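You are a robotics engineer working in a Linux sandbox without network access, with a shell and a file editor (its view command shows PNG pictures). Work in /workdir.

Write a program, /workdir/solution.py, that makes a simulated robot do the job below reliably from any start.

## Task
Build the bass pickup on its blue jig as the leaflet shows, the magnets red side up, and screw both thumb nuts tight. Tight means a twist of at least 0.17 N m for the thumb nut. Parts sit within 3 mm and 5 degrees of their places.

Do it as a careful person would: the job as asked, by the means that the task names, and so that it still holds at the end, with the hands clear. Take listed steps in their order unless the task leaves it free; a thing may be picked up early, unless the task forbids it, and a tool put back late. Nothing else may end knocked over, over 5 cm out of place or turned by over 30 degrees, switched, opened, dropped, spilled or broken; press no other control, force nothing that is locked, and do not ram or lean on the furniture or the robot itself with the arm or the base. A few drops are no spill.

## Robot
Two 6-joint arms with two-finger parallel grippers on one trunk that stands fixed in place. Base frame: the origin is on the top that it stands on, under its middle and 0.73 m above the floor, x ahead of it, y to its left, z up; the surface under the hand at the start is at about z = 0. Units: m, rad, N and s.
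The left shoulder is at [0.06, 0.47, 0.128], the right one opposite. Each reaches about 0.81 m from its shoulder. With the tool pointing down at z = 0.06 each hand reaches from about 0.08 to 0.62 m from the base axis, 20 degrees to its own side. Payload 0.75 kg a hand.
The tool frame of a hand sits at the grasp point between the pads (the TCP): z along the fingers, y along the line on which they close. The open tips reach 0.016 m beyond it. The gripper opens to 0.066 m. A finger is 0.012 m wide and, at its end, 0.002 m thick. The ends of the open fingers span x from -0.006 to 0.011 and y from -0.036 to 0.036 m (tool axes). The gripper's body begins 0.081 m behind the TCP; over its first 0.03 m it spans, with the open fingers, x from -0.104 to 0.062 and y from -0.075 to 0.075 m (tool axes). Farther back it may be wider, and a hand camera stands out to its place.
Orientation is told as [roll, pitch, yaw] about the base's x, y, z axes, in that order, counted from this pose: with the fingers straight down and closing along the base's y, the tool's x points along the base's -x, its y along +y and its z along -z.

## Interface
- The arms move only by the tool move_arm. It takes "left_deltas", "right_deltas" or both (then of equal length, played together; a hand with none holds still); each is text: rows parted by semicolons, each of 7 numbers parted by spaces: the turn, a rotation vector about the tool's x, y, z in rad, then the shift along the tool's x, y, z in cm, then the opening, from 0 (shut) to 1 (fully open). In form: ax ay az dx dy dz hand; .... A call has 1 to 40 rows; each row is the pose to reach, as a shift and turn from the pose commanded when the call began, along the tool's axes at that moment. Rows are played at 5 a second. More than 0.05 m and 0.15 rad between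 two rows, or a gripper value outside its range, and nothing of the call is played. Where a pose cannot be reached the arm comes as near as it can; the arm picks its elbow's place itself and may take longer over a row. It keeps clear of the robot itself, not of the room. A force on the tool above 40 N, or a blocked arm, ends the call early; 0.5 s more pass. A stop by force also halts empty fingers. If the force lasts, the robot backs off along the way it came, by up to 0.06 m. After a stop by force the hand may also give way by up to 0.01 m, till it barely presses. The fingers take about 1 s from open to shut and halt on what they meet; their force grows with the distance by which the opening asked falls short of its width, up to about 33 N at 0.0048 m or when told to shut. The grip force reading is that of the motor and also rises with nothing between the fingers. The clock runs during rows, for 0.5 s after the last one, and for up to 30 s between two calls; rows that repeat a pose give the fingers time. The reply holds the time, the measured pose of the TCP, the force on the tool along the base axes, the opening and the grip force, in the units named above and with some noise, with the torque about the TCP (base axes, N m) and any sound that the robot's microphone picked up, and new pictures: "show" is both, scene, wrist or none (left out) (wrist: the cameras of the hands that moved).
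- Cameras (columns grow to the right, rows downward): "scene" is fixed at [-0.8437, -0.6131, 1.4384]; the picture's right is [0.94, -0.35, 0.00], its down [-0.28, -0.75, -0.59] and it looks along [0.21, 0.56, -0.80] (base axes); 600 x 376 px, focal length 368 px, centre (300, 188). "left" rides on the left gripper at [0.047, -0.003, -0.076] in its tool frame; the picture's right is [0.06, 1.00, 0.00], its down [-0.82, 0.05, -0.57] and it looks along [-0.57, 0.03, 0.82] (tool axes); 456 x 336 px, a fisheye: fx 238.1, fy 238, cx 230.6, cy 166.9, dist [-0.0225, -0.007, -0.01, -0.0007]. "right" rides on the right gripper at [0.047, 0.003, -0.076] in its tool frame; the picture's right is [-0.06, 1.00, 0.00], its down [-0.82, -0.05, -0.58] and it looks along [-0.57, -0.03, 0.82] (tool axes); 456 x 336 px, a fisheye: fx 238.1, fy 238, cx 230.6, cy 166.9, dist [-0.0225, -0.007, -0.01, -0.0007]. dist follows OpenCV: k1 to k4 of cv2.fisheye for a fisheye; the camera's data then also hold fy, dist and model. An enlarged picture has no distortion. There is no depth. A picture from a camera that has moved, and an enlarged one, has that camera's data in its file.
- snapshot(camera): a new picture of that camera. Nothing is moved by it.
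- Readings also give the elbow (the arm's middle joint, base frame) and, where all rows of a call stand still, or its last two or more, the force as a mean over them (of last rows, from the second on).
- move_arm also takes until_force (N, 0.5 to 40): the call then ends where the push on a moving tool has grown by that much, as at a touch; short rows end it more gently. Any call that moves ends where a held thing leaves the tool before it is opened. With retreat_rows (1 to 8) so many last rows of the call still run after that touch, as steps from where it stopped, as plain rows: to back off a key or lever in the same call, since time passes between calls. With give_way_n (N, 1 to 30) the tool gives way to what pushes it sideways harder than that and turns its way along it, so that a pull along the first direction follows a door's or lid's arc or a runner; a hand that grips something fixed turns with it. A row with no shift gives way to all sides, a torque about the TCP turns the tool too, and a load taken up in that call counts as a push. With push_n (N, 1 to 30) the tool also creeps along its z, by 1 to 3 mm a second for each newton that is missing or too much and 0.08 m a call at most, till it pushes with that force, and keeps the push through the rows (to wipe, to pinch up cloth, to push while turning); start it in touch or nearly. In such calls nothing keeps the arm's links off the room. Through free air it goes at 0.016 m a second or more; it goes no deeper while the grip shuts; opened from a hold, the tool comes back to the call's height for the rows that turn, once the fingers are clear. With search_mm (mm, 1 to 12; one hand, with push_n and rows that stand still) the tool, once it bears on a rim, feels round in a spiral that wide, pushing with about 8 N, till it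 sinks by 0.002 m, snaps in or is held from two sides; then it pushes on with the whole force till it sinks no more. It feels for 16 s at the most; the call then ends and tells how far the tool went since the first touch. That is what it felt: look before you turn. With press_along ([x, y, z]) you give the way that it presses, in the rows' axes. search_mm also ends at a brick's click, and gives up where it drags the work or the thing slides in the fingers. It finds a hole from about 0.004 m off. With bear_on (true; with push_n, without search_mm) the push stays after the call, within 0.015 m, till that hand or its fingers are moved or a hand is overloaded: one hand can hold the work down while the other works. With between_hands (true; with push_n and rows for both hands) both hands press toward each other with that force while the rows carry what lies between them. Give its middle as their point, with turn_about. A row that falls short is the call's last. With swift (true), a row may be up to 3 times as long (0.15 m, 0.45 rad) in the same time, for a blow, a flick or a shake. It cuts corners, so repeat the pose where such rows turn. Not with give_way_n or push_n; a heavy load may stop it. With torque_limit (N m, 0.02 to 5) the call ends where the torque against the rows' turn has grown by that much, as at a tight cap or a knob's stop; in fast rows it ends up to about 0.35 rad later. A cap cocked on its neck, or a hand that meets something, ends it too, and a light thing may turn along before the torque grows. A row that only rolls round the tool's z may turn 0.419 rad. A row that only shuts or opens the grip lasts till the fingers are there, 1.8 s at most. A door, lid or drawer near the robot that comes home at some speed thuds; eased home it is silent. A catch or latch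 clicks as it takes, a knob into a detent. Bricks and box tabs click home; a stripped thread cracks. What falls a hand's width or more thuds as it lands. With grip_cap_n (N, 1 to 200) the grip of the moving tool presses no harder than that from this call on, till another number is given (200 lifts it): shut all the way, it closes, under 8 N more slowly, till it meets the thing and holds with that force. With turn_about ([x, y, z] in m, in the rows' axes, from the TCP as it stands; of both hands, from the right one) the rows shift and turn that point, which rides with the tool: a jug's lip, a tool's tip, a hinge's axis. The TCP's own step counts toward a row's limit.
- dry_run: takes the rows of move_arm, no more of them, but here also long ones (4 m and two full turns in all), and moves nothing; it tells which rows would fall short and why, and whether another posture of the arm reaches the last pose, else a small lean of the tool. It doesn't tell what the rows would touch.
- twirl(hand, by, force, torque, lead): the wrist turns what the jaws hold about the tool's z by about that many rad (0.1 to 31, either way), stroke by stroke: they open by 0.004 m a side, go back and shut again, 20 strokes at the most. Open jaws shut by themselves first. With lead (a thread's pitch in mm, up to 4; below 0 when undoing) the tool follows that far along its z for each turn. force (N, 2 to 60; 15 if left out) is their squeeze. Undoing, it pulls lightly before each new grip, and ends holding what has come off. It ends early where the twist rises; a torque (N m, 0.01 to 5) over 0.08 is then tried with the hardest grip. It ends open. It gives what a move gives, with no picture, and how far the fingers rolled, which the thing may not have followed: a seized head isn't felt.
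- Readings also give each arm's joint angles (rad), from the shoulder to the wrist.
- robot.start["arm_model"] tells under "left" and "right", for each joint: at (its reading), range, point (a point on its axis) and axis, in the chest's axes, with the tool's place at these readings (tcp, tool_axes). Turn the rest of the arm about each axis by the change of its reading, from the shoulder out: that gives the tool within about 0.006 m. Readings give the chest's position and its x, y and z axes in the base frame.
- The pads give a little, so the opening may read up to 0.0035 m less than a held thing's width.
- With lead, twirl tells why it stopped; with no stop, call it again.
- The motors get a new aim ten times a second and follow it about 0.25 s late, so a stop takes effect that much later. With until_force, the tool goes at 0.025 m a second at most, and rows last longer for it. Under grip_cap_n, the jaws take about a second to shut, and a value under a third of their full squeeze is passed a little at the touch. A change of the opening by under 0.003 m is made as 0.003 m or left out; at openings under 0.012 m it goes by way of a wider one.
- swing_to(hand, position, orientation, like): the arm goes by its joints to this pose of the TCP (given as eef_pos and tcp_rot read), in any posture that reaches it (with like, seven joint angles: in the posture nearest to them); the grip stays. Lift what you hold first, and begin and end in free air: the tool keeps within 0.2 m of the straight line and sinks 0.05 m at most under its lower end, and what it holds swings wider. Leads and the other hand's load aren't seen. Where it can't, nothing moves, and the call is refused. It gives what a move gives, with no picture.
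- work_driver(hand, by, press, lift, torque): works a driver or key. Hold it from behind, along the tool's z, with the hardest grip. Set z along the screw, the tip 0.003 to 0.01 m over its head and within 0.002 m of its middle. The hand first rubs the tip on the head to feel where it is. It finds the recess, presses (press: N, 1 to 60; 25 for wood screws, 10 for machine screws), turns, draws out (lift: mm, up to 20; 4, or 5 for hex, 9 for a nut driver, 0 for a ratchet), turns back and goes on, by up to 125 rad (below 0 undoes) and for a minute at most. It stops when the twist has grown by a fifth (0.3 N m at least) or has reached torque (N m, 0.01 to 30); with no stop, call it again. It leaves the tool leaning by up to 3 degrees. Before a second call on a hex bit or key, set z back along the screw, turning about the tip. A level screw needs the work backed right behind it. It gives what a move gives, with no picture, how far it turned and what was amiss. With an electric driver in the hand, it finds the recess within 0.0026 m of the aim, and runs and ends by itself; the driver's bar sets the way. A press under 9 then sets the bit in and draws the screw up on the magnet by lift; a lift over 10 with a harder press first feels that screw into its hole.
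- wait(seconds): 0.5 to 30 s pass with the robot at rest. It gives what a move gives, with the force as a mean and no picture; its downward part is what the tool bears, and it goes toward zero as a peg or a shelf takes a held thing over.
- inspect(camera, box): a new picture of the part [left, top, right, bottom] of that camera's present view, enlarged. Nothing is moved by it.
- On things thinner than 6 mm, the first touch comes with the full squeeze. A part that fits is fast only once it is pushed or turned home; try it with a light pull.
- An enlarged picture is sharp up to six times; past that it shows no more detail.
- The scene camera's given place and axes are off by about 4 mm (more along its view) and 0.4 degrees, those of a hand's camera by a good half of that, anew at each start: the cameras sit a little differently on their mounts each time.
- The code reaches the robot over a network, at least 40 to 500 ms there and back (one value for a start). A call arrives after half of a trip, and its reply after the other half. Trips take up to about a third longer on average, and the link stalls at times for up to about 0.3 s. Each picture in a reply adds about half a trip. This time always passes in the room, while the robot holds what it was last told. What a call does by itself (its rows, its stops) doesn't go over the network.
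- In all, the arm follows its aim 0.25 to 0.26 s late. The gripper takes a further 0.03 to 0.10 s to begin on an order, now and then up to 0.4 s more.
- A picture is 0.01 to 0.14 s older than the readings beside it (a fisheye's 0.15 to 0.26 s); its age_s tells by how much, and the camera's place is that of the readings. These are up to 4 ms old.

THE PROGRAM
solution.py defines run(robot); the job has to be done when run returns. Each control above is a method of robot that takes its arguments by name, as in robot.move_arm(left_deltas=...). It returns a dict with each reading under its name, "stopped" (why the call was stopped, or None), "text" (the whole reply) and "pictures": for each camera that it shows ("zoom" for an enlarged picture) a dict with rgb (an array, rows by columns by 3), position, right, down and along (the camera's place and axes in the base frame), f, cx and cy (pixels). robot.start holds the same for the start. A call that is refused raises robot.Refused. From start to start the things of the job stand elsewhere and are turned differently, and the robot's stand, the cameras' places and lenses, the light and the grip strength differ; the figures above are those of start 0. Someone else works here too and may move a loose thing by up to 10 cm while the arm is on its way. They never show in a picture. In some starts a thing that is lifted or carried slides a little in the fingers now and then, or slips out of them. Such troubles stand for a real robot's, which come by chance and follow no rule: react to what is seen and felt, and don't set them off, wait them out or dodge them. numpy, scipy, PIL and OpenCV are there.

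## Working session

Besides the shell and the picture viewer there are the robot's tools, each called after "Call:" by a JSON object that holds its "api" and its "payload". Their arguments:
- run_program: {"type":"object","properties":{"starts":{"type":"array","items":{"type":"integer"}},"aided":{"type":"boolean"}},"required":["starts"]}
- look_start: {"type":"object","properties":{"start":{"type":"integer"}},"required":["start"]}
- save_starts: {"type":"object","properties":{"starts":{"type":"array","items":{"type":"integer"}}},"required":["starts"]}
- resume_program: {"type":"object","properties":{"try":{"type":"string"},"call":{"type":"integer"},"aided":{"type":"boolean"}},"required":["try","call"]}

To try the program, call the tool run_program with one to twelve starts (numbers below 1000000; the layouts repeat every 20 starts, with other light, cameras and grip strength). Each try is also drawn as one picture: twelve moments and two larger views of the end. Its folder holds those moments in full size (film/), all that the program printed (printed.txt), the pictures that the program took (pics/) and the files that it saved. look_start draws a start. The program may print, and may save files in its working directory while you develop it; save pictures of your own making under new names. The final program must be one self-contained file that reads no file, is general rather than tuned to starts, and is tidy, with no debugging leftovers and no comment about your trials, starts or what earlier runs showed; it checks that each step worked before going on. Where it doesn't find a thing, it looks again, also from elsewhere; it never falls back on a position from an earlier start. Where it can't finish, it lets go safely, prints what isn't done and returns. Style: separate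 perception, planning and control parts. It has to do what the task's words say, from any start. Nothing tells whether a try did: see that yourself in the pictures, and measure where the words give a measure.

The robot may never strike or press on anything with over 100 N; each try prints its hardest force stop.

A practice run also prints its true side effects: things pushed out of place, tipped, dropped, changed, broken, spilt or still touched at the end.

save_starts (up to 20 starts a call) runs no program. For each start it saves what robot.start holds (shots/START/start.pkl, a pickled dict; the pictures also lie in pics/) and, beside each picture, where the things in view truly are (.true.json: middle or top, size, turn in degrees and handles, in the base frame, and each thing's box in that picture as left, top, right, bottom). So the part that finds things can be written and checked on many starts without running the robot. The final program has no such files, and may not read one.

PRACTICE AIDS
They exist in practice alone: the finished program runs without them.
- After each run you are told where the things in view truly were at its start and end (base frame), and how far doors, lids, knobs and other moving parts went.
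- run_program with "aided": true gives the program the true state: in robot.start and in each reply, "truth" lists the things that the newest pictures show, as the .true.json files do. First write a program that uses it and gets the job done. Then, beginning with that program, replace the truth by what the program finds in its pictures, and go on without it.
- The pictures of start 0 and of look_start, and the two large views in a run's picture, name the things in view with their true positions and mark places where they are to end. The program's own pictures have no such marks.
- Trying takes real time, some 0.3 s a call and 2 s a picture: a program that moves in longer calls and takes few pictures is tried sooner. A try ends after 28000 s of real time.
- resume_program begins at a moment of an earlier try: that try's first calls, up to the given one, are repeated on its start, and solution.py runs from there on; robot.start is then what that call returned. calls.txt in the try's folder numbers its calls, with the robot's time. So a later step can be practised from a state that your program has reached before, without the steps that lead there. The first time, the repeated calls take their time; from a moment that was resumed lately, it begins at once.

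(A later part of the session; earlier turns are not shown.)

```bash
cd /workdir; cat src/00_head* src/10_parts* src/70_job*
```

```text
"""Builds the bass pickup on its jig with two soft arms and their hand cameras.

The file has five parts: geometry, part models, perception, planning and control,
followed by the job itself. Poses are 4 x 4 matrices in the base frame, lengths in m.
"""
import itertools
import time
from collections import Counter
from dataclasses import dataclass, replace
from functools import cached_property, lru_cache, partial

import cv2
import numpy as np
from scipy.optimize import least_squares
from scipy.spatial import ConvexHull
from scipy.spatial.transform import Rotation

cv2.setNumThreads(1)

# ======================================================================================
# Geometry
# ======================================================================================

MM = 1e-3
DEG = np.pi / 180
UP = np.array([0.0, 0.0, 1.0])
TOOL_DOWN = np.diag([-1.0, 1.0, -1.0])


def pose(rotation=None, position=(0, 0, 0)):
    m = np.eye(4)
    if rotation is not None:
        m[:3, :3] = rotation
    m[:3, 3] = position
    return m


def shift(x=0.0, y=0.0, z=0.0):
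    return pose(None, (x, y, z))


def turn(rotvec):
    return pose(cv2.Rodrigues(np.array(rotvec, float))[0])


def rot_x(angle):
    return turn((angle, 0, 0))


def rot_y(angle):
    return turn((0, angle, 0))


def rot_z(angle):
    return turn((0, 0, angle))


def inverse(m):
    return pose(m[:3, :3].T, -m[:3, :3].T @ m[:3, 3])


def nudge(six):
    """The pose with this shift and rotation vector."""
    return pose(turn(six[3:6])[:3, :3], six[:3])


def rotvec_of(m):
    return Rotation.from_matrix(m[:3, :3]).as_rotvec()


def difference(a, b):
    """The shift and rotation vector that lead from a to b, along a's axes."""
    step = inverse(a) @ b
    return np.r_[step[:3, 3], rotvec_of(step)]


def carry(m, points):
    return np.asarray(points) @ m[:3, :3].T + m[:3, 3]


def unit(v):
    return v / (np.linalg.norm(v, axis=-1, keepdims=True) + 1e-12)


def heading(m):
    return np.arctan2(m[1, 0], m[0, 0])


def tilt(m):
    return np.arccos(np.clip(m[2, 2], -1, 1))


def wrap(angle):
    return (angle + np.pi) % (2 * np.pi) - np.pi


def level(m):
    """The upright pose with the same place and heading."""
    return shift(*m[:3, 3]) @ rot_z(heading(m))


def gap(a, b):
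    return np.linalg.norm(a[:3, 3] - b[:3, 3])


def raised(m, height):
    return shift(z=height) @ m


def angle_about(axis, a, b):
    """The turn about the axis that takes direction a to direction b."""
    return np.arctan2(axis @ np.cross(a, b), a @ b - (a @ axis) * (b @ axis))

# ======================================================================================
# Part models. A part's origin is the middle of its top face, x runs along its length.
# ======================================================================================

BOARD_TOP, HOLDER_TOP, JIG_TOP = 12 * MM, 20 * MM, 40 * MM
REST_HEIGHT = 8 * MM
STUD_X, STUD_TOP = 60 * MM, 27 * MM
POLE_X = np.array([-28.5, -9.5, 9.5, 28.5]) * MM
ROW_Y = 11.6 * MM
PEG_X = 39.5 * MM
SLOT_X = 19.5 * MM


def segment(a, b, contrast=0, rim=False, spacing=2 * MM):
    """Edge samples: point, tangent, contrast (1: the face on the left is the brighter one),
    and whether they show only as a rim against what lies behind the part."""
    a, b = np.array(a, float), np.array(b, float)
    count = max(3, round(np.linalg.norm(b - a) / spacing))
    share = (np.arange(count)[:, None] + 0.75) / (count + 0.5)
    return np.c_[a + share * (b - a), np.tile([*unit(b - a), contrast, rim], (count, 1))]


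def rectangle(half_x, half_y, z, x=0.0, hole=False, **kind):
    corners = [(x + sx * half_x, sy * half_y, z) for sx, sy in ((-1, -1), (1, -1), (1, 1), (-1, 1))]
    corners = corners[::-1] if hole else corners
    return np.vstack([segment(a, b, **kind) for a, b in zip(corners, corners[1:] + corners[:1])])


def uprights(half_x, half_y, top, bottom, **kind):
    return np.vstack([segment((sx * half_x, sy * half_y, top), (sx * half_x, sy * half_y, bottom), **kind)
                      for sx in (-1, 1) for sy in (-1, 1)])


def circle(x, y, z, radius, count=16, hole=False, contrast=0, rim=False):
    a = (np.arange(count) + 0.5) * 2 * np.pi / count
    way = -1 if hole else 1
    return np.c_[x + radius * np.cos(a), y + radius * np.sin(a), np.full(count, z),
                 -way * np.sin(a), way * np.cos(a), np.tile([0, contrast, rim], (count, 1))]


def block(half_x, half_y, top, bottom, x=0.0):
    """Corners of a box."""
    return np.array(list(itertools.product((x - half_x, x + half_x), (-half_y, half_y), (top, bottom))))


def drum(radius, top, bottom, x=0.0):
    """Corners of a prism that stands for a cylinder."""
    return np.vstack([circle(x, 0, z, radius)[:, :3] for z in (top, bottom)])


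def bounding_planes(corners):
    """Rows (normal, offset) with normal . p + offset <= 0 inside the corners' hull."""
    return np.unique(np.round(ConvexHull(corners).equations, 7), axis=0)


def moved_planes(m, planes):
    return planes @ inverse(m)


def blocked(points, eye, planes, margin):
    """Which points the convex body, grown by the margin, hides from the eye."""
    at_point = points @ planes[:, :3].T + planes[:, 3] - margin
    at_eye = planes[:, :3] @ eye + planes[:, 3] - margin
    with np.errstate(divide="ignore", invalid="ignore"):
        crossing = at_point / (at_point - at_eye)
    enter = np.where((at_point > 0) & (at_eye <= 0), crossing, 0.0).max(axis=1)
    leave = np.where((at_point <= 0) & (at_eye > 0), crossing, 1.0).min(axis=1)
    return (enter < leave) & ~((at_point > 0) & (at_eye > 0)).any(axis=1)


class Shape:
    """A thing as the cameras see it (edges, round flanks) and as fingers meet it (convex lumps).

    lies: the attitudes in which it is looked for; doubles: turns that leave it looking much the same;
    tips: turns by which it may have toppled a little; two_faced: it may go in either way up.
    """

    def __init__(self, name, edges, lumps, flanks=(), tone="colour", lies=(np.eye(4),), doubles=(), tips=(),
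                 is_round=False, two_faced=False, middle=None):
        self.name = name
        self.edges = np.vstack(edges) if edges else None
        self.flanks = flanks
        self.lumps = lumps
        self.tone = tone
        self.lies, self.doubles, self.tips = lies, doubles, tips
        self.is_round, self.two_faced = is_round, two_faced
        self.solids = [bounding_planes(lump) for lump in lumps]
        self.corners = np.vstack(lumps)
        self.middle = (self.corners.min(axis=0) + self.corners.max(axis=0)) / 2 if middle is None else np.array(middle)
        self.radius = np.linalg.norm(self.corners - self.middle, axis=1).max()

    def outline(self, eye):
        """The edges that can be seen from the eye, which is given in the part's frame."""
        edges = [self.edges]
        for x, radius, top, bottom in self.flanks:
            towards = eye[:2] - (x, 0)
            spread = np.arccos(min(1.0, radius / (np.linalg.norm(towards) + 1e-9)))
            if spread > 0.3:
                for side in (-1, 1):
                    a = np.arctan2(towards[1], towards[0]) + side * spread
                    px, py = x + radius * np.cos(a), radius * np.sin(a)
                    edges.append(segment((px, py, top), (px, py, bottom), spacing=1.2 * MM))
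        edges = np.vstack(edges)
        probes = edges[:, :3] + 3 * MM * edges[:, 7:] * unit(edges[:, :3] - eye)
        hidden = np.zeros(len(edges), bool)
        for planes in self.solids:
            hidden |= blocked(probes, eye, planes, -0.08 * MM)
        return edges[~hidden]

    def turned(self, m, rotation):
        """The pose m after a turn about the part's middle, in its own axes."""
        return m @ shift(*self.middle) @ rotation @ shift(*-self.middle)

    def lowest(self, m):
        return carry(m, self.corners)[:, 2].min()

    def highest(self, m):
        return carry(m, self.corners)[:, 2].max()

    def twins(self, m):
        """The poses that cannot be told from m."""
        spins = np.array([0, np.pi])
        if self.is_round:
            spins = np.arange(24) * 15 * DEG + (np.arctan2(m[2, 1], m[2, 0]) if abs(m[2, 2]) < 0.999 else 0)
        flips = rolls(0, 180) if self.two_faced else rolls(0)
        return np.array([self.turned(m, rot_z(spin) @ flip) for flip in flips for spin in spins])

    def squared(self, m, slack=5 * DEG):
        """The pose m, laid flat on a face if it nearly is."""
        up = m[2, :3]
        flat = np.sign(up) * (np.abs(up) == np.abs(up).max())
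        if self.is_round and not flat[2]:
            flat = unit(up * (1, 1, 0))
        if flat @ up < np.cos(slack):
            return m
        return self.turned(m, turn(np.cross(flat, up)))

    @cached_property
    def skin(self):
        """Points along the lumps' edges, for clearance checks."""
        points = [self.corners, self.middle[None]]
        for lump in self.lumps:
            pairs = {tuple(sorted(pair)) for face in ConvexHull(lump).simplices for pair in itertools.combinations(face, 2)}
            for a, b in pairs:
                points.append(np.linspace(lump[a], lump[b], 2 + int(np.linalg.norm(lump[a] - lump[b]) / (4 * MM))))
        points = np.vstack(points)
        return points[np.unique(np.round(points / (2 * MM)), axis=0, return_index=True)[1]]


@dataclass(eq=False)
class Thing:
    """A shape at a pose. score: the share of its visible edges that the pictures bore out."""
    shape: Shape
    pose: np.ndarray
    score: float = 1.0

    @property
    def middle(self):
        return carry(self.pose, self.shape.middle)


def clearance(a, b):
    """About the gap between two things; below zero where they overlap."""
    apart = np.linalg.norm(a.middle - b.middle) - a.shape.radius - b.shape.radius
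    if apart > 15 * MM:
        return apart
    relative = inverse(b.pose) @ a.pose
    return min((points @ planes[:, :3].T + planes[:, 3]).max(axis=1).min()
               for points, solids in ((carry(relative, a.shape.skin), b.shape.solids),
                                      (carry(inverse(relative), b.shape.skin), a.shape.solids))
               for planes in solids)


def rolls(*degrees):
    return [rot_x(angle * DEG) for angle in degrees]


def ear(side):
    """Edges of one of the cover's ears."""
    corners = np.array([(46.9 * side, -10, -13.5), (70 * side, -10, -13.5), (70 * side, 10, -13.5), (46.9 * side, 10, -13.5)])
    return np.vstack([segment(a, b) for a, b in zip(corners * MM, corners[1:] * MM)]
                     + [circle(side * STUD_X, 0, -13.5 * MM, 3.6 * MM, 12, True)])


JIG = Shape(
    "jig",
    [rectangle(85.1 * MM, 45.1 * MM, z * MM, contrast=1, rim=True, spacing=3 * MM) for z in (-2.8, -21.8)]
    + [circle(x, 0, 24.3 * MM, 3.1 * MM, 10, contrast=-1, rim=True) for x in (-STUD_X, STUD_X)],
    [np.vstack([block(85.1 * MM, 45.1 * MM, -2.8 * MM, -21.8 * MM), block(81.6 * MM, 41.6 * MM, 0, 0)])]
    + [drum(3 * MM, STUD_TOP, 0, x) for x in (-STUD_X, STUD_X)],
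    [(x, 3.1 * MM, 23 * MM, 14 * MM) for x in (-STUD_X, STUD_X)], tone="blue", middle=(0, 0, 0))

HOLDER = Shape(
    "wooden holder",
    [rectangle(87.5 * MM, 42 * MM, 0, spacing=3 * MM)]
    + [circle(x * MM, y * MM, 0, 5.25 * MM, 16, True, 1) for x in (-67.5, -22.5, 22.5, 67.5) for y in (-25, 25)],
    [block(87.5 * MM, 42 * MM, 0, -8 * MM)])

PLATE = Shape(
    "baseplate",
    [rectangle(70 * MM, 25 * MM, 0, spacing=3 * MM)] + [circle(x, 0, 0, 3.35 * MM, 14, True) for x in (-STUD_X, STUD_X)],
    [block(70 * MM, 25 * MM, 0, -1.4 * MM)], two_faced=True)

FRAME = Shape(
    "spacer frame",
    [rectangle(70 * MM, 25 * MM, 0, contrast=1, spacing=3 * MM)]
    + [circle(x, y, 0, 5.1 * MM, 16, True, 1) for x in POLE_X for y in (-ROW_Y, ROW_Y)]
    + [circle(x, y, 0, 2.2 * MM, 8, True, 1) for x in (-PEG_X, PEG_X) for y in (-ROW_Y, ROW_Y)]
    + [circle(x, 0, 0, 3.25 * MM, 12, True, 1) for x in (-STUD_X, STUD_X)]
    + [rectangle(17.35 * MM, 4.35 * MM, 0, x, True, contrast=1) for x in (-SLOT_X, SLOT_X)],
    [block(70 * MM, 25 * MM, 0, -8 * MM)], two_faced=True)

MAGNET = Shape(
    "bar magnet",
    [rectangle(16.35 * MM, 3.35 * MM, 0, contrast=1, spacing=1.2 * MM)]
    + [rectangle(16.85 * MM, 3.85 * MM, z, rim=True) for z in (-0.2 * MM, -7.8 * MM)],
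    [block(16.85 * MM, 3.85 * MM, 0, -7.8 * MM)], doubles=rolls(90, 180, 270))

COIL = Shape(
    "wound coil",
    [rectangle(44 * MM, 11 * MM, z * MM, spacing=3 * MM) for z in (0, -14)]
    + [rectangle(44 * MM, 11 * MM, z * MM, spacing=6 * MM) for z in (-1.5, -12.5)]
    + [rectangle(41.5 * MM, 10 * MM, z * MM, spacing=6 * MM) for z in (-1.5, -12.5)]
    + [uprights(41.5 * MM, 10 * MM, -1.5 * MM, -12.5 * MM)]
    + [circle(x, 0, z, 5.05 * MM, 16, True) for x in POLE_X for z in (0, -14 * MM)]
    + [circle(x, 0, z * MM, r * MM, 10) for x in (-PEG_X, PEG_X) for z, r in ((-17.1, 1.9), (-14.1, 1.95))],
    [block(41.5 * MM, 10 * MM, -1.5 * MM, -12.5 * MM)]
    + [block(44 * MM, 11 * MM, z * MM, (z - 1.5) * MM) for z in (0, -12.5)]
    + [drum(1.9 * MM, -14 * MM, -17.9 * MM, x) for x in (-PEG_X, PEG_X)],
    [(x, 1.9 * MM, -14.3 * MM, -17 * MM) for x in (-PEG_X, PEG_X)],
    lies=rolls(0, 20, -20, 40, -40, 90), doubles=rolls(180), tips=rolls(20, -20), middle=(0, 0, -7 * MM))

POLE = Shape(
    "pole piece",
    [circle(0, 0, z * MM, r * MM, 20) for z, r in ((0, 3.73), (-1.05, 4.72), (-23.95, 4.72), (-25, 3.73))],
    [np.vstack([drum(3.73 * MM, 0, -25 * MM), drum(4.72 * MM, -1.05 * MM, -23.95 * MM)])],
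    [(0, 4.72 * MM, -1.5 * MM, -23.5 * MM)], lies=rolls(0, 90), is_round=True, two_faced=True)

COVER = Shape(
    "pickup cover",
    [rectangle(46.9 * MM, 25.4 * MM, z, spacing=3 * MM) for z in (0, -16 * MM)]
    + [circle(x, y, 0, 5.5 * MM, 16, True) for x in POLE_X for y in (-ROW_Y, ROW_Y)] + [ear(-1), ear(1)],
    [block(46.9 * MM, 25.4 * MM, 0, -16 * MM), block(70 * MM, 10 * MM, -13.5 * MM, -16 * MM)])

NUT = Shape(
    "thumb nut",
    [circle(0, 0, z * MM, 11.8 * MM, 30) for z in (-0.3, -9.5)]
    + [circle(0, 0, z * MM, 3.3 * MM, 16, True) for z in (0, -26)] + [circle(0, 0, -25.7 * MM, 6 * MM, 20)],
    [drum(11.8 * MM, 0, -9.5 * MM), drum(6 * MM, -9.5 * MM, -26 * MM)],
    [(0, 11.8 * MM, -1 * MM, -9 * MM), (0, 6 * MM, -11 * MM, -25 * MM)], lies=rolls(0, 70, 90, 180),
    tips=[rot_y(20 * DEG), rot_y(-20 * DEG)], is_round=True)

HAND = Shape("hand", [], [block(83 * MM, 75 * MM, -81 * MM, -115 * MM, -21 * MM),
                          block(21 * MM, 25 * MM, -62 * MM, -81 * MM, 50 * MM)])

FINGERTIP = np.array([3.55, 0, 16.0]) * MM      # midway between the fingers' ends, in the tool frame


def finger_corner(width, side, near, outer, back):
    """A corner of a wedge finger's cross-section, so far back from its end."""
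    x = 5.0 * MM + 0.19 * back if near else -5.0 * MM - 0.355 * back
    y = width / 2 - 0.1 * MM + 0.1 * back + outer * (1.7 * MM + 0.375 * back)
    return FINGERTIP + (x, side * y, -back)


def fingers(width):
    """Both fingers at this opening, in the tool frame."""
< truncated lines 381-470 >
...()

    def lowest_height(self):
        """The height at which the part is home or the fingers can follow no farther."""
        planned = self.move.place.drop + (self.offset @ self.move.grasp.tool)[2, 3]
        return max(self.seat.thread, planned - (self.offset @ inverse(self.arm.load.pose))[2, 3])

    def is_down(self):
        say("  in", self.height() * 1e3, self.lowest_height() * 1e3, self.miss() * 1e3)  # dev
        return self.height() < self.lowest_height() + 1.5 * MM

    def has_entered(self):
        """Whether both of the part's ends are in their guides."""
        return self.height() + abs(self.part_on_jig()[2, 0]) * 0.8 * self.seat.shape.radius < self.seat.entry - 2 * MM

    def line_up(self):
        """Brings the part just above its guide, so that the shoulder alone can lower it in; tells whether it is there."""
        arm, entry = self.arm, self.seat.entry
        arm.straight(self.tool_at(entry + self.ABOVE + 1 * MM, self.aside), 5 * MM, free=self.height() > entry)
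        self.look(1.5 * MM, 5 * MM)
        q = arm.linkage.joints_for(self.tool_at(entry))
        if q is not None:
            above = arm.linkage.true_tool(q + arm.shoulder_turn(self.ABOVE))
            foot = carry(arm.load.pose, self.feet().mean(axis=0))
            arm.settle(above, foot, 0.7 * MM, 1.8 * MM, 0.45 * MM / self.seat.shape.radius, 7)
        return self.miss() < (1.3 if self.aside else 2.0) * MM

    def lower(self):
        """Lowers the part, feeling for the way where it is held up; tells whether it went in."""
        arm = self.arm
        arm.dip(self.height() - max(self.lowest_height() - 2 * MM, self.seat.entry - 5 * MM))
        for _ in range(6):
            before = self.height()
            if not self.is_down():
                arm.straight(raised(arm.tool, -min(12 * MM, before - self.lowest_height() + 5 * MM)), 4 * MM)
            if not self.is_down() and self.height() > before - 7 * MM:
                arm.feel_in(-self.jig[:3, 2], 3 * MM, 5)
                if not self.is_down():
                    self.look(5 * MM)
                    if not self.has_entered() or self.height() > before - 1 * MM:
                        return False
            if self.is_down():
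                return True
        return False

    def lower_beside(self):
        """Lowers the part till a finger almost touches its neighbour; tells whether it will drop in from there."""
        for _ in range(3):
            excess = self.height() - self.lowest_height()
            if abs(excess) > 0.9 * MM:
                self.arm.dip(excess)
        self.look(1.5 * MM, 5 * MM)
        return self.is_down() and self.height() > self.lowest_height() - 2 * MM and self.miss() < 1.25 * MM

    def set_in(self):
        """One try at getting the part into its guide."""
        return self.line_up() and (self.lower_beside() if self.aside else self.lower())

    def let_go(self):
        if self.aside:
            self.arm.let_go(self.move.grasp.width + 3 * MM, pressing=False)
        else:
            self.arm.let_go(self.move.place.opening)


class Screwing:
    """A thumb nut on its stud, run down in long strokes of the wrist and tightened in short ones."""

    OPENING = 36 * MM
    DEPTH = 8 * MM      # how far the fingers reach down the nut's head
    SNUG = 0.08         # N m
    LIMITS = (0.24, 0.24, 0.24, 0.22, 0.2, 0.19, 0.18, 0.18)    # N m; lower only where the fingers slip first

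    def __init__(self, crew, scout, fitting):
        self.crew, self.scout, self.arm = crew, scout, fitting.arm
        self.seat_height = carry(fitting.jig, fitting.seat.offset[:3, 3])[2]
        self.nut = level(fitting.jig @ shift(z=fitting.seat.thread) @ fitting.seat.offset)
        self.arm.load = None
        self.found = self.snug = self.tight = False
        self.posture = None

    def screw_down(self):
        """Takes the nut as far as it goes; on a second call the hand first comes back to it."""
        if self.posture is not None:
            self.crew.travel(self.arm, self.posture, self.OPENING)
        self.snug = self.snug or self._run_down()
        self.tight = self.snug and self._tighten()
        self.arm.let_go(self.OPENING)
        self.posture = self.arm.q

    def _take_hold(self, roll_back, offset):
        """Lets go, turns the hand back and grips the nut anew, so far off the wrist's axis."""
        arm = self.arm
        arm.relax(self.OPENING)
        arm.roll(-roll_back, 0.4)
        for _ in range(3):
            self.nut = self.scout.sight_nut(arm, self.nut)
            target = (shift(*self.nut[:3, 3]) @ rot_z(heading(arm.tool) + np.pi) @ pose(TOOL_DOWN)
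                      @ shift(-offset, 0, self.DEPTH - FINGERTIP[2]))
            if gap(arm.tool, target) > 10 * MM:
                arm.straight(target, 5 * MM, free=True)
                continue
            arm.settle(target, FINGERTIP, 0.9 * MM, 1.1 * MM, 0.2, 4)
            arm.grip(0)
            self.found = arm.holds(TWIRLING_GRASP.width)
            if self.found:
                break
            arm.grip(self.OPENING)
        return self.found

    def _run_down(self):
        """Turns the nut till it bears on the cover; where it binds early, it is turned back first."""
        arm = self.arm
        for _ in range(14):
            if not self._take_hold(2 * np.pi, 0.4 * MM):
                return False
            if not arm.roll(2 * np.pi, 0.35, torque_limit=self.SNUG):
                stopped_by_torque = arm.met_torque()
                arm.ease()
                if stopped_by_torque and self.nut[2, 3] - self.seat_height < 3 * MM:
                    return True
                arm.roll(-np.pi, 0.35)
        return False

    def _tighten(self):
        """Twists the nut, held near the middle of the pads, till the wrist has met the torque twice."""
        arm, met = self.arm, 0
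        for limit in self.LIMITS:
            if met == 2 or not self._take_hold(1.1, 2.3 * MM):
                break
            q0 = arm.q[5]  # dev
            arm.roll(0.9, 0.2, torque_limit=limit)
            say("  TWIST", limit, arm.met_torque(), (arm.q[5] - q0) / DEG, arm.reply[arm.side + "_wrist_torque"][2], arm.reply[arm.side + "_grip_force"], nut_yaws())  # dev
            met += arm.met_torque()
            arm.ease()
        return met > 0


class Builder:
    """Fills the seats in the leaflet's order, checking each step and trying anew where one fails."""

    ATTEMPTS = 16       # moves and searches for one seat

    def __init__(self, robot):
        self.crew = Crew(robot)
        self.bench, self.planner = self.crew.bench, self.crew.planner
        self.scout = Scout(self.crew)
        self.move = None
        self.screwings = []

    def prepare(self):
        self.scout.calibrate()
        self.scout.survey([FRAME, COVER, PLATE, COIL, MAGNET, NUT, POLE])

    def empty_seats(self):
        return [seat for seat in SEATS if seat not in self.bench.built]

    def assemble(self):
        attempts = Counter()
        while self.empty_seats():
            seat = self.empty_seats()[0]
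            checkpoint(self)  # dev
            if attempts[seat] == self.ATTEMPTS:
                raise Failure("the %s did not go in" % seat.shape.name)
            self.planner.unrest = 0.1 * attempts[seat]
            attempts[seat] += 1
            try:
                self._work_on(seat)
            except Exception as trouble:    # a refused call or a fit gone wrong is one more failed attempt
                print("A step for the %s failed: %r" % (seat.shape.name, trouble))
                say(_tb.format_exc())  # dev
            self._empty_hands()

    def retighten(self):
        """Goes over the nuts again, since tightening the second one eases the first."""
        for screwing in self.screwings:
            if screwing is self.screwings[0] or not screwing.tight:
                screwing.screw_down()
        if not all(screwing.tight for screwing in self.screwings):
            raise Failure("a thumb nut could not be shown to be tight")

    def finish(self):
        self._empty_hands()
        for arm in self.crew.arms.values():
            self.crew.park(arm)

    def _work_on(self, seat):
        """Moves a part into the seat or nearer to it; where none can be taken, looks again."""
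        parts = self.scout.candidates(seat.shape)
        for part in parts:
            self.move = move = self.planner.plan(part, seat)
            if move:
                say("MOVE", seat.shape.name, SEATS.index(seat), part.middle * 1e3, describe(self, move))  # dev
                arm = self.crew.arms[move.linkage]
                if self._pick(arm, part):
                    return self._build_in(arm) if move.seat else self._set_down(arm, move.place)
                return None
        say("  NO PLAN", [(part.middle * 1e3, tilt(part.pose) / DEG) for part in parts])  # dev
        return self.scout.look_again(parts[0]) if parts else None

    # ---- taking and putting down ----

    def _pick(self, arm, part):
        """Looks at the part from close by, takes it and lifts it."""
        shape, grasp, pick = part.shape, self.move.grasp, self.move.pick
        if not self.crew.travel(arm, arm.linkage.joints_for(pick.pose @ grasp.tool @ shift(z=-STANDOFF)), pick.opening):
            return False
        found = self.scout.sight_part(arm, part, pick.pose)
        if found is None:
            self.scout.look_again(part)
            return False
        part.pose, part.score = self.bench.grounded(shape, found.pose), found.score
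        change = difference(pick.pose, part.pose)
        if np.linalg.norm(change[:3]) > 6 * MM or np.linalg.norm(change[3:]) > 8 * DEG:
            return False
        if not self._close_on(arm, found.pose @ grasp.tool, 0.1 if shape.is_round else 0.02):
            self.scout.doubt(part)
            return False
        self.bench.loose.remove(part)
        arm.load = Thing(shape, inverse(grasp.tool))
        arm.straight(raised(arm.tool, self.bench.lift_for(part)), 7 * MM)
        return self._still_holds(arm)

    def _close_on(self, arm, target, yaw_tolerance):
        """Takes the fingers to the target and shuts them; they draw back unless they hold the part."""
        above = target @ shift(z=-7 * MM)
        arm.straight(above, free=True)
        arm.settle(above, FINGERTIP, 1.2 * MM, 2 * MM, yaw_tolerance, 4)
        arm.straight(target, 5 * MM)
        arm.settle(target, FINGERTIP, 0.9 * MM, 0.7 * MM, yaw_tolerance, 5)
        if gap(arm.tool @ shift(*FINGERTIP), target @ shift(*FINGERTIP)) < 2.5 * MM:
            arm.grip(0)
            say("  gripped", arm.width * 1e3, arm.reply[arm.side + "_grip_force"], difference(target, arm.tool) * 1e3)  # dev
            if arm.holds(self.move.grasp.width):
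                return True
            arm.grip(self.move.pick.opening)
        arm.straight(target @ shift(z=-STANDOFF))
        return False

    def _still_holds(self, arm):
        """Whether the part is still in the hand; if not, it is looked for below."""
        if arm.holds(self.move.grasp.width):
            return True
        say("  LOST", arm.width * 1e3)  # dev
        shape, arm.load = arm.load.shape, None
        self.scout.search_around(shape, carry(arm.tool, FINGERTIP), 0.11, self.bench.safe_height())
        return False

    def _carry(self, arm, tool):
        for _ in range(3):
            arrived = self.crew.travel(arm, arm.linkage.joints_for(tool))
            if not self._still_holds(arm):
                return False
            if arrived:
                break
        return True

    def _set_down(self, arm, stance):
        """Stands the held part on the bench."""
        shape = arm.load.shape
        if not self._carry(arm, raised(stance.pose @ self.move.grasp.tool, 12 * MM)):
            return
        view = arm.look_at(carry(arm.tool @ arm.load.pose, shape.corners), 8 * MM)
        held = self.scout.sight_held(view, arm.load, 5 * MM, []).pose
        show(view, self.scout.last_held)  # dev
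        above = raised(stance.pose @ inverse(held), 4 * MM)
        arm.straight(above, 5 * MM, free=True)
        arm.settle(above, held[:3, 3], 3 * MM, 1.5 * MM, 0.1, 3)
        for _ in range(4):
            height = arm.tool[2, 3]
            arm.dip(2.5 * MM)
            if height - arm.tool[2, 3] < 1.2 * MM and shape.lowest(arm.tool @ held) < shape.lowest(stance.pose) + 2.5 * MM:
                break
        say("  set down", (arm.tool @ held)[:3, 3] * 1e3, stance.pose[:3, 3] * 1e3)  # dev
        self.bench.loose.append(Thing(shape, self.bench.grounded(shape, shape.squared(arm.tool @ held))))
        arm.let_go(stance.opening)

    def _empty_hands(self):
        """Puts a part that is still held back where it was taken."""
        for arm in self.crew.arms.values():
            if arm.load:
                arm.straight(raised(arm.tool, self.bench.lift_for(Thing(arm.load.shape, arm.tool @ arm.load.pose))), 5 * MM)
                self._set_down(arm, self.move.pick)

    # ---- building in ----

    def _build_in(self, arm):
        """Carries the held part to its seat, sets it in and checks that it sits there."""
        seat, fitting = self.move.seat, Fitting(arm, self.scout, self.move)
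        for searched in (False, True):
            if not self._carry(arm, fitting.tool_at(seat.entry + HOVER, fitting.aside)):
                return
            if fitting.look(5 * MM, 10 * MM) or searched:
                break
            self.scout.find_jig(arm)
            fitting.jig = self.bench.jig
        for _ in range(7):
            went_in = fitting.set_in()
            if not self._still_holds(arm):
                return
            if went_in:
                self.bench.place_jig(fitting.jig)
                self.bench.built.append(seat)
                return self._screw_on(fitting) if seat.thread else self._leave_in(fitting)

    def _leave_in(self, fitting):
        """Lets the part go and checks it; after the last of its kind, checks them all."""
        fitting.let_go()
        kind = [seat for seat in SEATS if seat.shape is fitting.seat.shape]
        complete = all(seat in self.bench.built for seat in kind)
        self.scout.check(fitting.arm, kind if complete else [fitting.seat], fitting.jig)

    def _screw_on(self, fitting):
        screwing = Screwing(self.crew, self.scout, fitting)
        screwing.screw_down()
        if screwing.found or screwing.snug:
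            self.screwings.append(screwing)
        else:
            self.bench.built.remove(fitting.seat)
            self.scout.search_around(NUT, screwing.nut[:3, 3], 0.09, self.bench.safe_height())


def run(robot):
    builder = Builder(robot)
    try:
        builder.prepare()
        builder.assemble()
        builder.retighten()
    except (Failure, robot.Refused) as trouble:
        print("Not finished: %s. Not built in: %s." % (trouble, ", ".join(seat.shape.name for seat in builder.empty_seats()) or "nothing"))
    builder.finish()
```

```bash
cd /workdir; tail -n 50 src/10_parts.py; head -n 55 src/70_job.py; cat dev/harness.py; cat build.py
```

```text
def fingers(width):
    """Both fingers at this opening, in the tool frame."""
    return finger_pair(round(width, 4))


@lru_cache(maxsize=512)
def finger_pair(width):
    edges, lumps = [], []
    for side in (-1, 1):
        corner = partial(finger_corner, width, side)
        edges += [segment(corner(1, 0, 0), corner(0, 0, 0), spacing=0.8 * MM),
                  segment(corner(1, 0, 0), corner(1, 1, 0)),
                  segment(corner(0, 0, 0), corner(0, 0, 35 * MM), spacing=1.2 * MM),
                  segment(corner(1, 1, 0), corner(1, 1, 25 * MM), spacing=1.2 * MM)]
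        lumps.append(np.array([corner(*c) for c in itertools.product((0, 1), (0, 1), (0, 75 * MM))]))
    return Shape("fingers", edges, lumps)


@dataclass(eq=False)
class Seat:
    """A part's place on the jig, and how it gets there.

    entry: how high above its place it first meets its guide; catch: how far it has to be in
    before it may be let go; guide: the seat of the part that guides it, or None for the jig;
    thread: how much of the way it has to be screwed; aside: how far to the side it comes down,
    to pass a close neighbour.
    """
    shape: Shape
    offset: np.ndarray
    entry: float
    catch: float
    guide: "Seat" = None
    thread: float = 0.0
    aside: float = 0.0


def leaflet_order():
    plate = Seat(PLATE, shift(z=1.4 * MM), STUD_TOP, 18 * MM)
    frame = Seat(FRAME, shift(z=10.5 * MM), STUD_TOP - 2.5 * MM, 18 * MM)
    magnets = [Seat(MAGNET, shift(x, 0, 10.5 * MM), 8 * MM, 2.5 * MM, frame) for x in (-SLOT_X, SLOT_X)]
    coils = [Seat(COIL, shift(0, y, 24.5 * MM), 4 * MM, 0.5 * MM, frame, aside=0.3 * y) for y in (ROW_Y, -ROW_Y)]
    poles = [Seat(POLE, coil.offset @ shift(x, 0, 3 * MM), 22 * MM, 8 * MM, coil) for x in POLE_X for coil in coils]
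    cover = Seat(COVER, shift(z=26.5 * MM), STUD_TOP - 10.5 * MM, 15 * MM)
    nuts = [Seat(NUT, shift(x, 0, 39 * MM), STUD_TOP - 13 * MM, 0, thread=5.5 * MM) for x in (-STUD_X, STUD_X)]
    return [plate, frame, *magnets, *coils, *poles, cover, *nuts]


SEATS = leaflet_order()


# ======================================================================================
# The job
# ======================================================================================

class Fitting:
    """A held part on its way into its seat. Heights count from where it is to sit."""

    ABOVE = 3 * MM      # how high over its guide the part is lined up

    def __init__(self, arm, scout, move):
        self.arm, self.scout, self.move, self.seat = arm, scout, move, move.seat
        self.jig = scout.bench.jig
        self.offset = inverse(self.jig) @ move.place.pose
        self.aside = self.seat.aside if move.place.drop else 0.0

    def look(self, *spans):
        """Measures the part and its seat, more widely while one is unclear; tells whether the seat showed."""
        for span in spans:
            jig, self.arm.load = self.scout.sight_fit(self.arm, self.seat, self.jig, span)
            self.jig = jig.pose
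            if min(jig.score, self.arm.load.score) > Scout.SURE:
                break
        return jig.score > Scout.CLEAR

    def tool_at(self, height, aside=0.0):
        return self.jig @ shift(0, aside, height) @ self.offset @ inverse(self.arm.load.pose)

    def part_on_jig(self):
        return inverse(self.jig) @ self.arm.tool @ self.arm.load.pose

    def height(self):
        return self.part_on_jig()[2, 3] - self.offset[2, 3]

    def feet(self):
        """The points that enter first, in the part's frame."""
        shape = self.seat.shape
        half = 0.0 if shape.is_round else 0.85 * shape.corners[:, 0].max()
        return np.array([(x, 0, 0) for x in (-half, half)]) + shape.middle + self.offset[2, :3] * (shape.lowest(np.eye(4)) - shape.middle[2])

    def miss(self):
        """How far the part's worse end is beside its guide."""
        return np.hypot(*(carry(self.part_on_jig(), self.feet()) - carry(self.offset, self.feet()))[:, :2].T).max()

    def lowest_height(self):
        """The height at which the part is home or the fingers can follow no farther."""
        planned = self.move.place.drop + (self.offset @ self.move.grasp.tool)[2, 3]
        return max(self.seat.thread, planned - (self.offset @ inverse(self.arm.load.pose))[2, 3])

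    def is_down(self):
        say("  in", self.height() * 1e3, self.lowest_height() * 1e3, self.miss() * 1e3)  # dev
        return self.height() < self.lowest_height() + 1.5 * MM

    def has_entered(self):
# ---------------- dev harness (not part of the final program) ----------------
import pickle as _pk, time as _time, traceback as _tb, io as _io, sys as _sys, os as _os, base64 as _b64, zlib as _zl
SLIPS = []; SHOWN = []
import faulthandler as _fh, signal as _sg, resource as _rs
_T0 = _time.time(); LIMIT = 3300
def _bark(*a): raise Halt('WATCHDOG')
def _dog(t):
    _fh.dump_traceback_later(t + 100, exit=True, file=_OUT)
    try: _sg.signal(_sg.SIGALRM, _bark); _sg.alarm(t)
    except ValueError: pass
    if _time.time() - _T0 > LIMIT: _bark()
class Rec:
    """Records every call and reply."""
    def __init__(s, robot):
        s._r = robot; s.start = robot.start; s.Refused = robot.Refused; s.file = open('log.pkl', 'wb'); s.last = robot.start; s.truth = robot.start.get('truth'); s.n = 0; s.t = 0
    def __getattr__(s, name):
        f = getattr(s._r, name)
        def call(**kw):
            _dog(900); r = f(**kw); _dog(900); s.n += 1; s.t = r.get('time', s.t)
            s.put(name, kw, r)
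            if 'left_eef_pos' in r: s.last = r
            if r.get('truth'): s.truth = r['truth']
            return r
        return call
    def put(s, *e): _pk.dump(e, s.file); s.file.flush()
_OUT = None; REC = None
def _fmt(a):
    if isinstance(a, (float, np.floating)): return '%.2f' % a
    if isinstance(a, np.ndarray): return '[' + ' '.join('%.1f' % v for v in a.ravel()) + ']'
    if isinstance(a, (list, tuple)): return '(' + ' '.join(_fmt(v) for v in a) + ')'
    return str(a)
def say(*a):
    if REC is None: print(*map(_fmt, a)); return
    print('[%d %.0fs]' % (REC.n, REC.t), *map(_fmt, a), file=_OUT); _OUT.flush()
SHAPES = {s.name: s for s in (JIG, HOLDER, PLATE, FRAME, MAGNET, COIL, POLE, COVER, NUT)}
def show(view, *found):
    """Saves the view with the fitted edges drawn on it, and what is needed to fit it again."""
    if REC is None: return
    im = np.ascontiguousarray(view.rgb.copy())
    for c, f in zip([(0, 255, 0), (255, 0, 255), (0, 255, 255)], found):
        if f is None: continue
        keep = view.others; view.others = [o for o in keep if o.shape is not f.shape or gap(o.pose, f.pose) > 0.004]
        for p in view.pixels(carry(f.pose, view.edges_of(f.shape, f.pose)[:, :3])).round().astype(int): im[p[1], p[0]] = c
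        view.others = keep
    im = np.ascontiguousarray(im[::-1, ::-1]); cv2.putText(im, '%d %s' % (REC.n, ' '.join('%.2f' % f.score for f in found if f)), (3, 12), 0, 0.42, (0, 255, 0), 1)
    _os.makedirs('o', exist_ok=True); cv2.imwrite('o/%04d.png' % REC.n, im[..., ::-1])
    SHOWN.append(dict(n=REC.n, errors=view.linkage.errors, others=[(o.shape.name, o.pose) for o in view.others], found=[(f.shape.name, f.pose) for f in found if f]))
def describe(b, m):
    t0, t1 = m.pick.pose @ m.grasp.tool, m.place.pose @ m.grasp.tool
    return [b.crew.arms[m.linkage].side, 'seat' if m.seat else 'SPOT', 'cost', m.cost, 'lean', (np.pi - tilt(t0)) / DEG, (np.pi - tilt(t1)) / DEG, 'open', m.pick.opening * 1e3, 'drop', m.place.drop * 1e3, t1[:3, 3] * 1e3]
def state_of(b):
    T = lambda ts: [(t.shape.name, t.pose, t.score) for t in ts]
    return dict(arms=[dict(errors=a.linkage.errors, bias=a.bias, aim=a.aim, sent=a.sent, opening=a.opening, out=a in b.crew.out) for a in b.crew.arms.values()],
                jig=b.bench.jig, board=b.bench.board, fixed=T(b.bench.fixed), loose=T(b.bench.loose), built=[SEATS.index(q) for q in b.bench.built], spots=b.bench.free_spots)
def restore(b, st, reply=None):
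    T = lambda ts: [Thing(SHAPES[n], *m) for n, *m in ts]
    for a, d in zip(b.crew.arms.values(), st['arms']):
        a.linkage.errors, a.bias, a.aim, a.sent, a.opening = d['errors'], d['bias'].copy(), d['aim'].copy(), d['sent'], d['opening']
        if not d['out']: b.crew.out.discard(a)
        if reply is not None: a.read(reply)
    b.bench.board = st.get('board', st['jig']); b.bench.jig, b.bench.fixed, b.bench.loose, b.bench.built, b.bench.free_spots = st['jig'], T(st['fixed']), T(st['loose']), (SEATS[:st['built']] if isinstance(st['built'], int) else [SEATS[k] for k in st['built']]), st['spots']
TRIES = 16; RESUME = None; LAST = 18; BODY = None; STATES = {}
class Halt(BaseException): pass
def nut_yaws(): return [(t['yaw'], round(t['centre'][1] * 1e3)) for t in (REC.truth or []) if t['name'] == 'thumb nut' and t['centre'][2] > 0.05]
def checkpoint(b):
    if REC is None: return
    STATES[REC.n] = dict(state_of(b), reply={k: v for k, v in REC.last.items() if k != 'pictures'}); say('=== STATE', len(b.bench.built), 'real', round(_time.time() - _T0))
    _pk.dump(STATES, open('states.pkl', 'wb')); _pk.dump((SLIPS, SHOWN), open('extra.pkl', 'wb'))
    if len(b.bench.built) >= LAST: raise Failure('LAST')
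def _body(robot):
    Builder.ATTEMPTS = TRIES
    if RESUME:
        start, n, st = _pk.loads(_zl.decompress(_b64.b64decode(RESUME))); reply = robot.start
        if 'left_eef_pos' not in reply: reply = st['reply']
        robot.start = start; robot.n = n; robot.put('start', {}, start); robot.put('resume', dict(n=n), reply); robot.last = reply; b = Builder(robot); restore(b, st, reply)
    else:
        robot.put('start', {}, robot.start); b = Builder(robot)
    try:
        if not RESUME: b.prepare()
        if BODY: return BODY(b)
        b.assemble(); checkpoint(b); b.retighten()
    except Failure as failure:
        say('FAILURE', failure); print('Not finished:', failure)
    b.finish()
def run(robot):
    global _OUT, REC, _T0
    _T0 = _time.time()
    _OUT = open('dev.txt', 'w'); REC = Rec(robot); t = _time.time(); _dog(900)
    try: _body(REC)
    except BaseException: say(_tb.format_exc()); print(_tb.format_exc()[-300:])
    _sg.alarm(0); say('real %.0f s, cpu %.0f s, %d MB' % (_time.time() - t, _time.process_time(), _rs.getrusage(0).ru_maxrss / 1024))
    _pk.dump((SLIPS, SHOWN), open('extra.pkl', 'wb')); _pk.dump(STATES, open('states.pkl', 'wb'))
"""build.py final | build.py [last=N] [resume=RUN:CALL] [extra.py]"""
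import sys,glob,re,pickle,base64,zlib
src=''.join(open(f).read() for f in sorted(glob.glob('/workdir/src/*.py')))
har=open('/workdir/dev/harness.py').read()
open('/workdir/dev/sol.py','w').write(src+'\n\n'+har)
if sys.argv[1:]==['final']:
    out=''.join(l for l in src.splitlines(True) if not l.rstrip().endswith('# dev'))
else:
    out=src+'\n\n'+har
    for a in sys.argv[1:]:
        if a.startswith('last='): out+='\nLAST = %d\n'%int(a[5:])
        elif a.startswith('limit='): out+='\nLIMIT = %d\n'%int(a[6:])
        elif a.startswith('tries='): out+='\nTRIES = %d\n'%int(a[6:])
        elif a.startswith('resume='):
            run,n=a[7:].split(':');d=glob.glob('/workdir/runs/'+run+'*')[0]
            e=pickle.load(open(d+'/log.pkl','rb'));start=dict((e[0] if isinstance(e,list) else e)[2]);st=pickle.load(open(d+'/states.pkl','rb'))[int(n)]
            start['pictures']={k:dict(p,rgb=p['rgb']*0) for k,p in start['pictures'].items()}
            out+='\nRESUME = %r\n'%base64.b64encode(zlib.compress(pickle.dumps((start,int(n),st))))
        else: out+='\n\n'+open(a).read()
open('/workdir/solution.py','w').write(out)
```

```bash
cd /workdir; cat src/50_arm.py
```

```text
# ======================================================================================
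# Control
# ======================================================================================

class Arm:
    """Moves one soft arm to true poses, working against the friction in its joints.

    A joint comes to rest anywhere in a band around its aim, and slips by some millirad once it
    is pulled beyond that band. So each move leads the joints by their friction.
    """

    LAG = np.array([6.0, 11.5, 7.0, 2.5, 2.5, 4.0]) * 1e-3          # how far a moving joint trails, rad
    LEAST_SLIP = np.array([1.5, 2.0, 2.0, 2.5, 2.5, 2.5]) * 1e-3    # the shortest step that it makes
    SCATTER = np.array([1.5, 2.2, 2.2, 2.0, 2.5, 2.2]) * 1e-3       # by how much a step goes astray
    MOST_BIAS = 0.06
    SHOULDER = np.eye(6)[1]
    FULL_WIDTH = 0.066

    def __init__(self, robot, side):
        self.robot, self.side = robot, side
        self.linkage = Linkage(robot.start, side)
        self.lens = Lens(robot.start["pictures"][side])
        self.opening = 1.0
        self.load = None        # the part in the hand, in the tool's frame
        self.read(robot.start)
        self.rebase()

    def read(self, reply):
        """Joins the coarse angle readings with the fine position reading."""
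        side = self.side
        rotation = Rotation.from_euler("xyz", reply[side + "_tcp_rot"]).as_matrix() @ TOOL_DOWN
        rough = np.array(reply[side + "_joint angles"])[Linkage.JOINTS]
        m, jacobian = self.linkage.forward(rough)
        miss = np.r_[reply[side + "_eef_pos"] - m[:3, 3], rotvec_of(pose(rotation) @ inverse(m))]
        weighted = jacobian.T * np.repeat([225.0, 1.0], 3)
        self.q = rough + np.linalg.solve(weighted @ jacobian + np.eye(6), weighted @ miss)
        self.width = reply[side + "_gripper_width"]
        self.reply = reply

    @property
    def tool(self):
        return self.linkage.true_tool(self.q)

    def photograph(self, box=None):
        """A picture from the hand camera, enlarged to the box if one is given."""
        if box is None:
            picture = self.robot.snapshot(camera=self.side)["pictures"][self.side]
        else:
            picture = self.robot.inspect(camera=self.side, box=[int(edge) for edge in box])["pictures"]["zoom"]
        return View(picture, self.linkage, self.q.copy(), self.width)

    def look_at(self, points, margin):
        """An enlarged picture of these points and a margin around them."""
        seen = carry(inverse(self.linkage.true_camera(self.q)), points)
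        pixels = self.lens.pixels(seen)
        half = np.maximum(np.ptp(pixels, axis=0) / 2 + margin * self.lens.focal / np.linalg.norm(seen, axis=1).mean(), 30)
        middle = np.clip((pixels.min(axis=0) + pixels.max(axis=0)) / 2, 0, self.lens.size)
        return self.photograph(np.r_[np.maximum(middle - half, 0), np.minimum(middle + half, self.lens.size)])

    def _command_for(self, q):
        return self.linkage.forward(q - self.linkage.droop(q) - self.bias)[0]

    def rebase(self):
        """Takes the present posture for the one commanded."""
        self.bias = np.zeros(6)
        self.aim = self.q.copy()
        self.sent = self._command_for(self.q)

    def play(self, path, width=None, free=False, **options):
        """Sends joint postures as rows; tells whether they were played to the end.

        free: the arm touches nothing, so that where it ends shows how the motors' aim has drifted.
        """
        if width is not None:
            self.opening = float(np.clip(width / self.FULL_WIDTH, 0, 1))
        before = expected = self.q
        lead_in = int(np.abs(path[0] - self.aim).max() / 0.15 + gap(self.sent, self._command_for(path[0])) / 0.045)
        path = list(np.linspace(self.aim, path[0], lead_in + 2)[1:-1]) + list(path)
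        for q in path:
            expected = np.clip(expected, q - self.LAG, q + self.LAG)
        while len(path):
            turned = np.abs(np.array(path[:40]) - self.aim)[:, [0, 3, 4, 5]].sum(axis=1)
            count = max(1, int(np.argmax(np.r_[turned > 2.8, True])))
            part, path = path[:count], path[count:]
            if not self._send([difference(self.sent, self._command_for(q)) for q in part], part[-1], options):
                return False
        if free:
            self._learn_drift(self.q - before, expected - before)
        return True

    def _send(self, steps, aim, options):
        rows = "; ".join(" ".join("%.5f" % v for v in (*step[3:], *step[:3] * 100, self.opening)) for step in steps)
        self.read(self.robot.move_arm(**{self.side + "_deltas": rows}, **options))
        if self.reply["stopped"] or any("out of reach" in key for key in self.reply):
            say("   STOP", str(self.reply["stopped"]).replace("; the commanded pose is now the measured one", "").replace("stopped in ", ""), [k for k in self.reply if "reach" in k])  # dev
            self.rebase()
            return False
        self.aim, self.sent = np.array(aim), self.sent @ nudge(steps[-1])
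        return True

    def _learn_drift(self, moved, expected):
        surprise = moved - expected
        pulled, slipped = np.abs(expected) > 1e-3, np.abs(moved) > np.maximum(1.3e-3, 0.3 * np.minimum(np.abs(expected), 0.01))
        drift = 0.6 * surprise * (pulled | slipped) + np.sign(surprise) * (1e-3 * (pulled > slipped) + 0.5 * self.LAG * (slipped > pulled))
        drift = np.clip(self.bias + drift, -self.MOST_BIAS, self.MOST_BIAS) - self.bias
        self.bias += drift
        self.aim += drift

    def _spaced(self, postures, step):
        """Postures along the given ones, at most a step apart, easing in and out."""
        dense = np.vstack([np.linspace(a, b, 8, endpoint=False) for a, b in zip(postures, postures[1:])] + [postures[-1]])
        tools = [self.linkage.forward(q)[0] for q in dense]
        effort = np.cumsum([0] + [max(gap(a, b) / step, np.linalg.norm(difference(a, b)[3:]) / 0.12, 1e-9)
                                  for a, b in zip(tools, tools[1:])])
        count = int(np.ceil(effort[-1])) + 1
        pace = np.minimum(1.0, 0.5 * np.minimum(np.arange(count) + 1, count - np.arange(count)))
        marks = np.cumsum(pace) / pace.sum() * effort[-1]
        return [np.array([np.interp(mark, effort, dense[:, j]) for j in range(6)]) for mark in marks]

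    def follow(self, postures, step, width=None, **options):
        """Goes through the postures, leading each joint by its friction."""
        path = self._spaced([self.q] + list(postures), step)
        way, led = np.zeros(6), []
        for before, q in zip([self.q] + path, path):
            way = np.where(np.abs(q - before) > 3e-4, np.sign(q - before), way)
            led.append(q + way * self.LAG)
        return self.play(led + [led[-1], path[-1]], width, **options)

    def straight(self, target, step=0.012, width=None, **options):
        """Takes the tool along a straight line to the target."""
        start = self.tool
        swing = difference(start, target)[3:]
        postures = [self.linkage.joints_for(pose((start @ turn(share * swing))[:3, :3], place))
                    for count in [2 + int(gap(start, target) / 0.02)]
                    for share, place in zip(np.linspace(0, 1, count), np.linspace(start[:3, 3], target[:3, 3], count))][1:]
        return all(q is not None for q in postures) and self.follow(postures, step, width, **options)

    def settle(self, target, point, aside, height, yaw=0.012, rounds=8):
        """Nudges joints till a point that rides with the tool is within the tolerances of its place."""
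        tolerances = np.array([aside, aside, height, 0.018, 0.018, yaw])
        hopeless = gap(self.tool @ shift(*point), target @ shift(*point)) + 3.5 * MM
        for remaining in range(rounds, -1, -1):
            tool = self.tool
            miss = np.r_[carry(target, point) - carry(tool, point), rotvec_of(target @ inverse(tool))] / tolerances
            there = np.hypot(*miss[:2]) < 1 and (np.abs(miss[2:]) < (1, 1.5, 1.5, 1)).all()
            if there or not remaining or np.linalg.norm((miss * tolerances)[:3]) > hopeless:
                break
            slopes = self.linkage.forward(self.q)[1]
            slopes[:3] += np.cross(slopes[3:].T, tool[:3, :3] @ point).T
            need = self._best_slip(slopes / tolerances[:, None], miss)
            before, way = self.q.copy(), np.sign(need)
            if not self.play([before + need + way * self.LAG] * 3 + [before + need], free=True):
                return False
            SLIPS.append((need, self.bias.copy(), self.q - before))  # dev
        say("   settle", rounds - remaining, there, miss * tolerances * 1e3)  # dev
        return there

    def _best_slip(self, slopes, wanted):
        """Steps for the few joints that make good the most of a miss, given that each step goes astray."""
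        def option(joints):
            steps = np.zeros(6)
            steps[joints] = np.linalg.lstsq(slopes[:, joints], wanted, rcond=1e-3)[0]
            steps = np.sign(steps) * np.maximum(np.abs(steps), self.LEAST_SLIP)
            return np.sum((slopes @ steps - wanted) ** 2) + np.sum((slopes * self.SCATTER)[:, joints] ** 2), steps

        subsets = (list(joints) for size in range(1, 7) for joints in itertools.combinations(range(6), size))
        return min(map(option, subsets), key=lambda pair: pair[0])[1]

    def shoulder_turn(self, height):
        """The turn of the shoulder alone that raises the tool by this height."""
        return self.SHOULDER * height / self.linkage.forward(self.q)[1][2, 1]

    def dip(self, depth):
        """Lowers the tool a little by the shoulder alone, which leaves the other joints where they stick."""
        start, step = self.q.copy(), self.shoulder_turn(-depth)
        lead = self.SHOULDER * self.LAG * np.sign(step)
        return self.play([start + lead + share * step for share in (0.2, 0.4, 0.6, 0.8, 1, 1)] + [start + step])

    def feel_in(self, down, radius, push):
        """Lets the arm bear down and feel round for the hole, then eases it."""
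        along = [float(v) for v in down @ self.tool[:3, :3]]
        unstopped = self.play([self.aim] * 2, push_n=push, search_mm=radius / MM, press_along=along)
        say("   felt", [np.array(v) * 1e3 for k, v in self.reply.items() if "first touch" in k], np.array(self.reply[self.side + "_ft_force"]), self.width * 1e3)  # dev
        if unstopped:
            self.ease()

    def ease(self):
        """Ends a push that has stayed after its call, by sending the arm to where it is."""
        self.rebase()
        angles = Rotation.from_matrix(self.sent[:3, :3] @ TOOL_DOWN).as_euler("xyz")
        try:
            self.read(self.robot.swing_to(hand=self.side, position=self.sent[:3, 3].tolist(), orientation=angles.tolist(),
                                          like=list(self.reply[self.side + "_joint angles"])))
            say("   eased", (self.q - self.aim) * 1e3, self.reply["stopped"])  # dev
        except self.robot.Refused as refusal:
            say("   REFUSED", str(refusal))  # dev
            self.play([self.q + self.shoulder_turn(12 * MM)] * 2)
            self.rebase()

    def relax(self, width):
        """Stops pressing on whatever holds the arm up, and opens the fingers."""
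        self.play([self.q] * 2)
        self.grip(width)

    def roll(self, angle, step, **options):
        """Turns the hand alone about the fingers' axis, at most to its joint's end; tells whether nothing stopped it."""
        aim, sign = self.aim.copy(), self.linkage.signs[5]
        aim[5] = np.clip(aim[5] + sign * angle, *self.linkage.limits[5] + (0.1, -0.1))
        angle = sign * (aim[5] - self.aim[5])
        return self._send(np.linspace(0, angle, 2 + int(abs(angle) / step))[1:, None] * np.eye(6)[5], aim, options)

    def met_torque(self):
        return "torque" in (self.reply["stopped"] or "")

    def grip(self, width):
        """Opens or shuts the fingers with the arm at rest."""
        self.play([self.aim] * 2, width)

    def let_go(self, width, pressing=True):
        """Opens the fingers to this width and draws them back."""
        (self.relax if pressing else self.grip)(width)
        self.load = None
        self.straight(self.tool @ shift(z=-STANDOFF), 7 * MM)

    def holds(self, width):
        return width - 4.5 * MM < self.width < width + 2 * MM


class Crew:
    """Both arms. Only one at a time works over the bench; the other waits at its side."""

    def __init__(self, robot):
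        self.arms = {arm.linkage: arm for arm in (Arm(robot, "left"), Arm(robot, "right"))}
        self.bench = Bench()
        self.planner = Planner(self.bench, list(self.arms))
        self.out = set(self.arms.values())

    def arm_for(self, place):
        return min(self.arms.values(), key=lambda arm: np.linalg.norm(arm.linkage.shoulder - place))

    def park(self, arm):
        if arm in self.out:
            rest = shift(*arm.linkage.shoulder[:2] * (1, 0.85) + (0.24, 0), 0.2) @ pose(TOOL_DOWN)
            if self._go(arm, arm.linkage.joints_for(rest), arm.FULL_WIDTH):
                self.out.remove(arm)

    def travel(self, arm, q, width=None):
        """Takes the arm to a posture, over everything that stands about; an empty hand opens to the width."""
        for other in self.out - {arm}:
            self.park(other)
        self.out.add(arm)
        return q is not None and self._go(arm, q, width)

    def _go(self, arm, q, width):
        route = self.planner.route(arm.linkage, arm.q, q, arm.load)
        width = None if arm.load else width
        if width is not None and width > arm.width + 3 * MM and len(route) > 1 and arm.tool[2, 3] < self.bench.safe_height():
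            arm.follow(route[:1], 0.035)
            route = route[1:]
        return arm.follow(route, 0.035, width, free=True)
```

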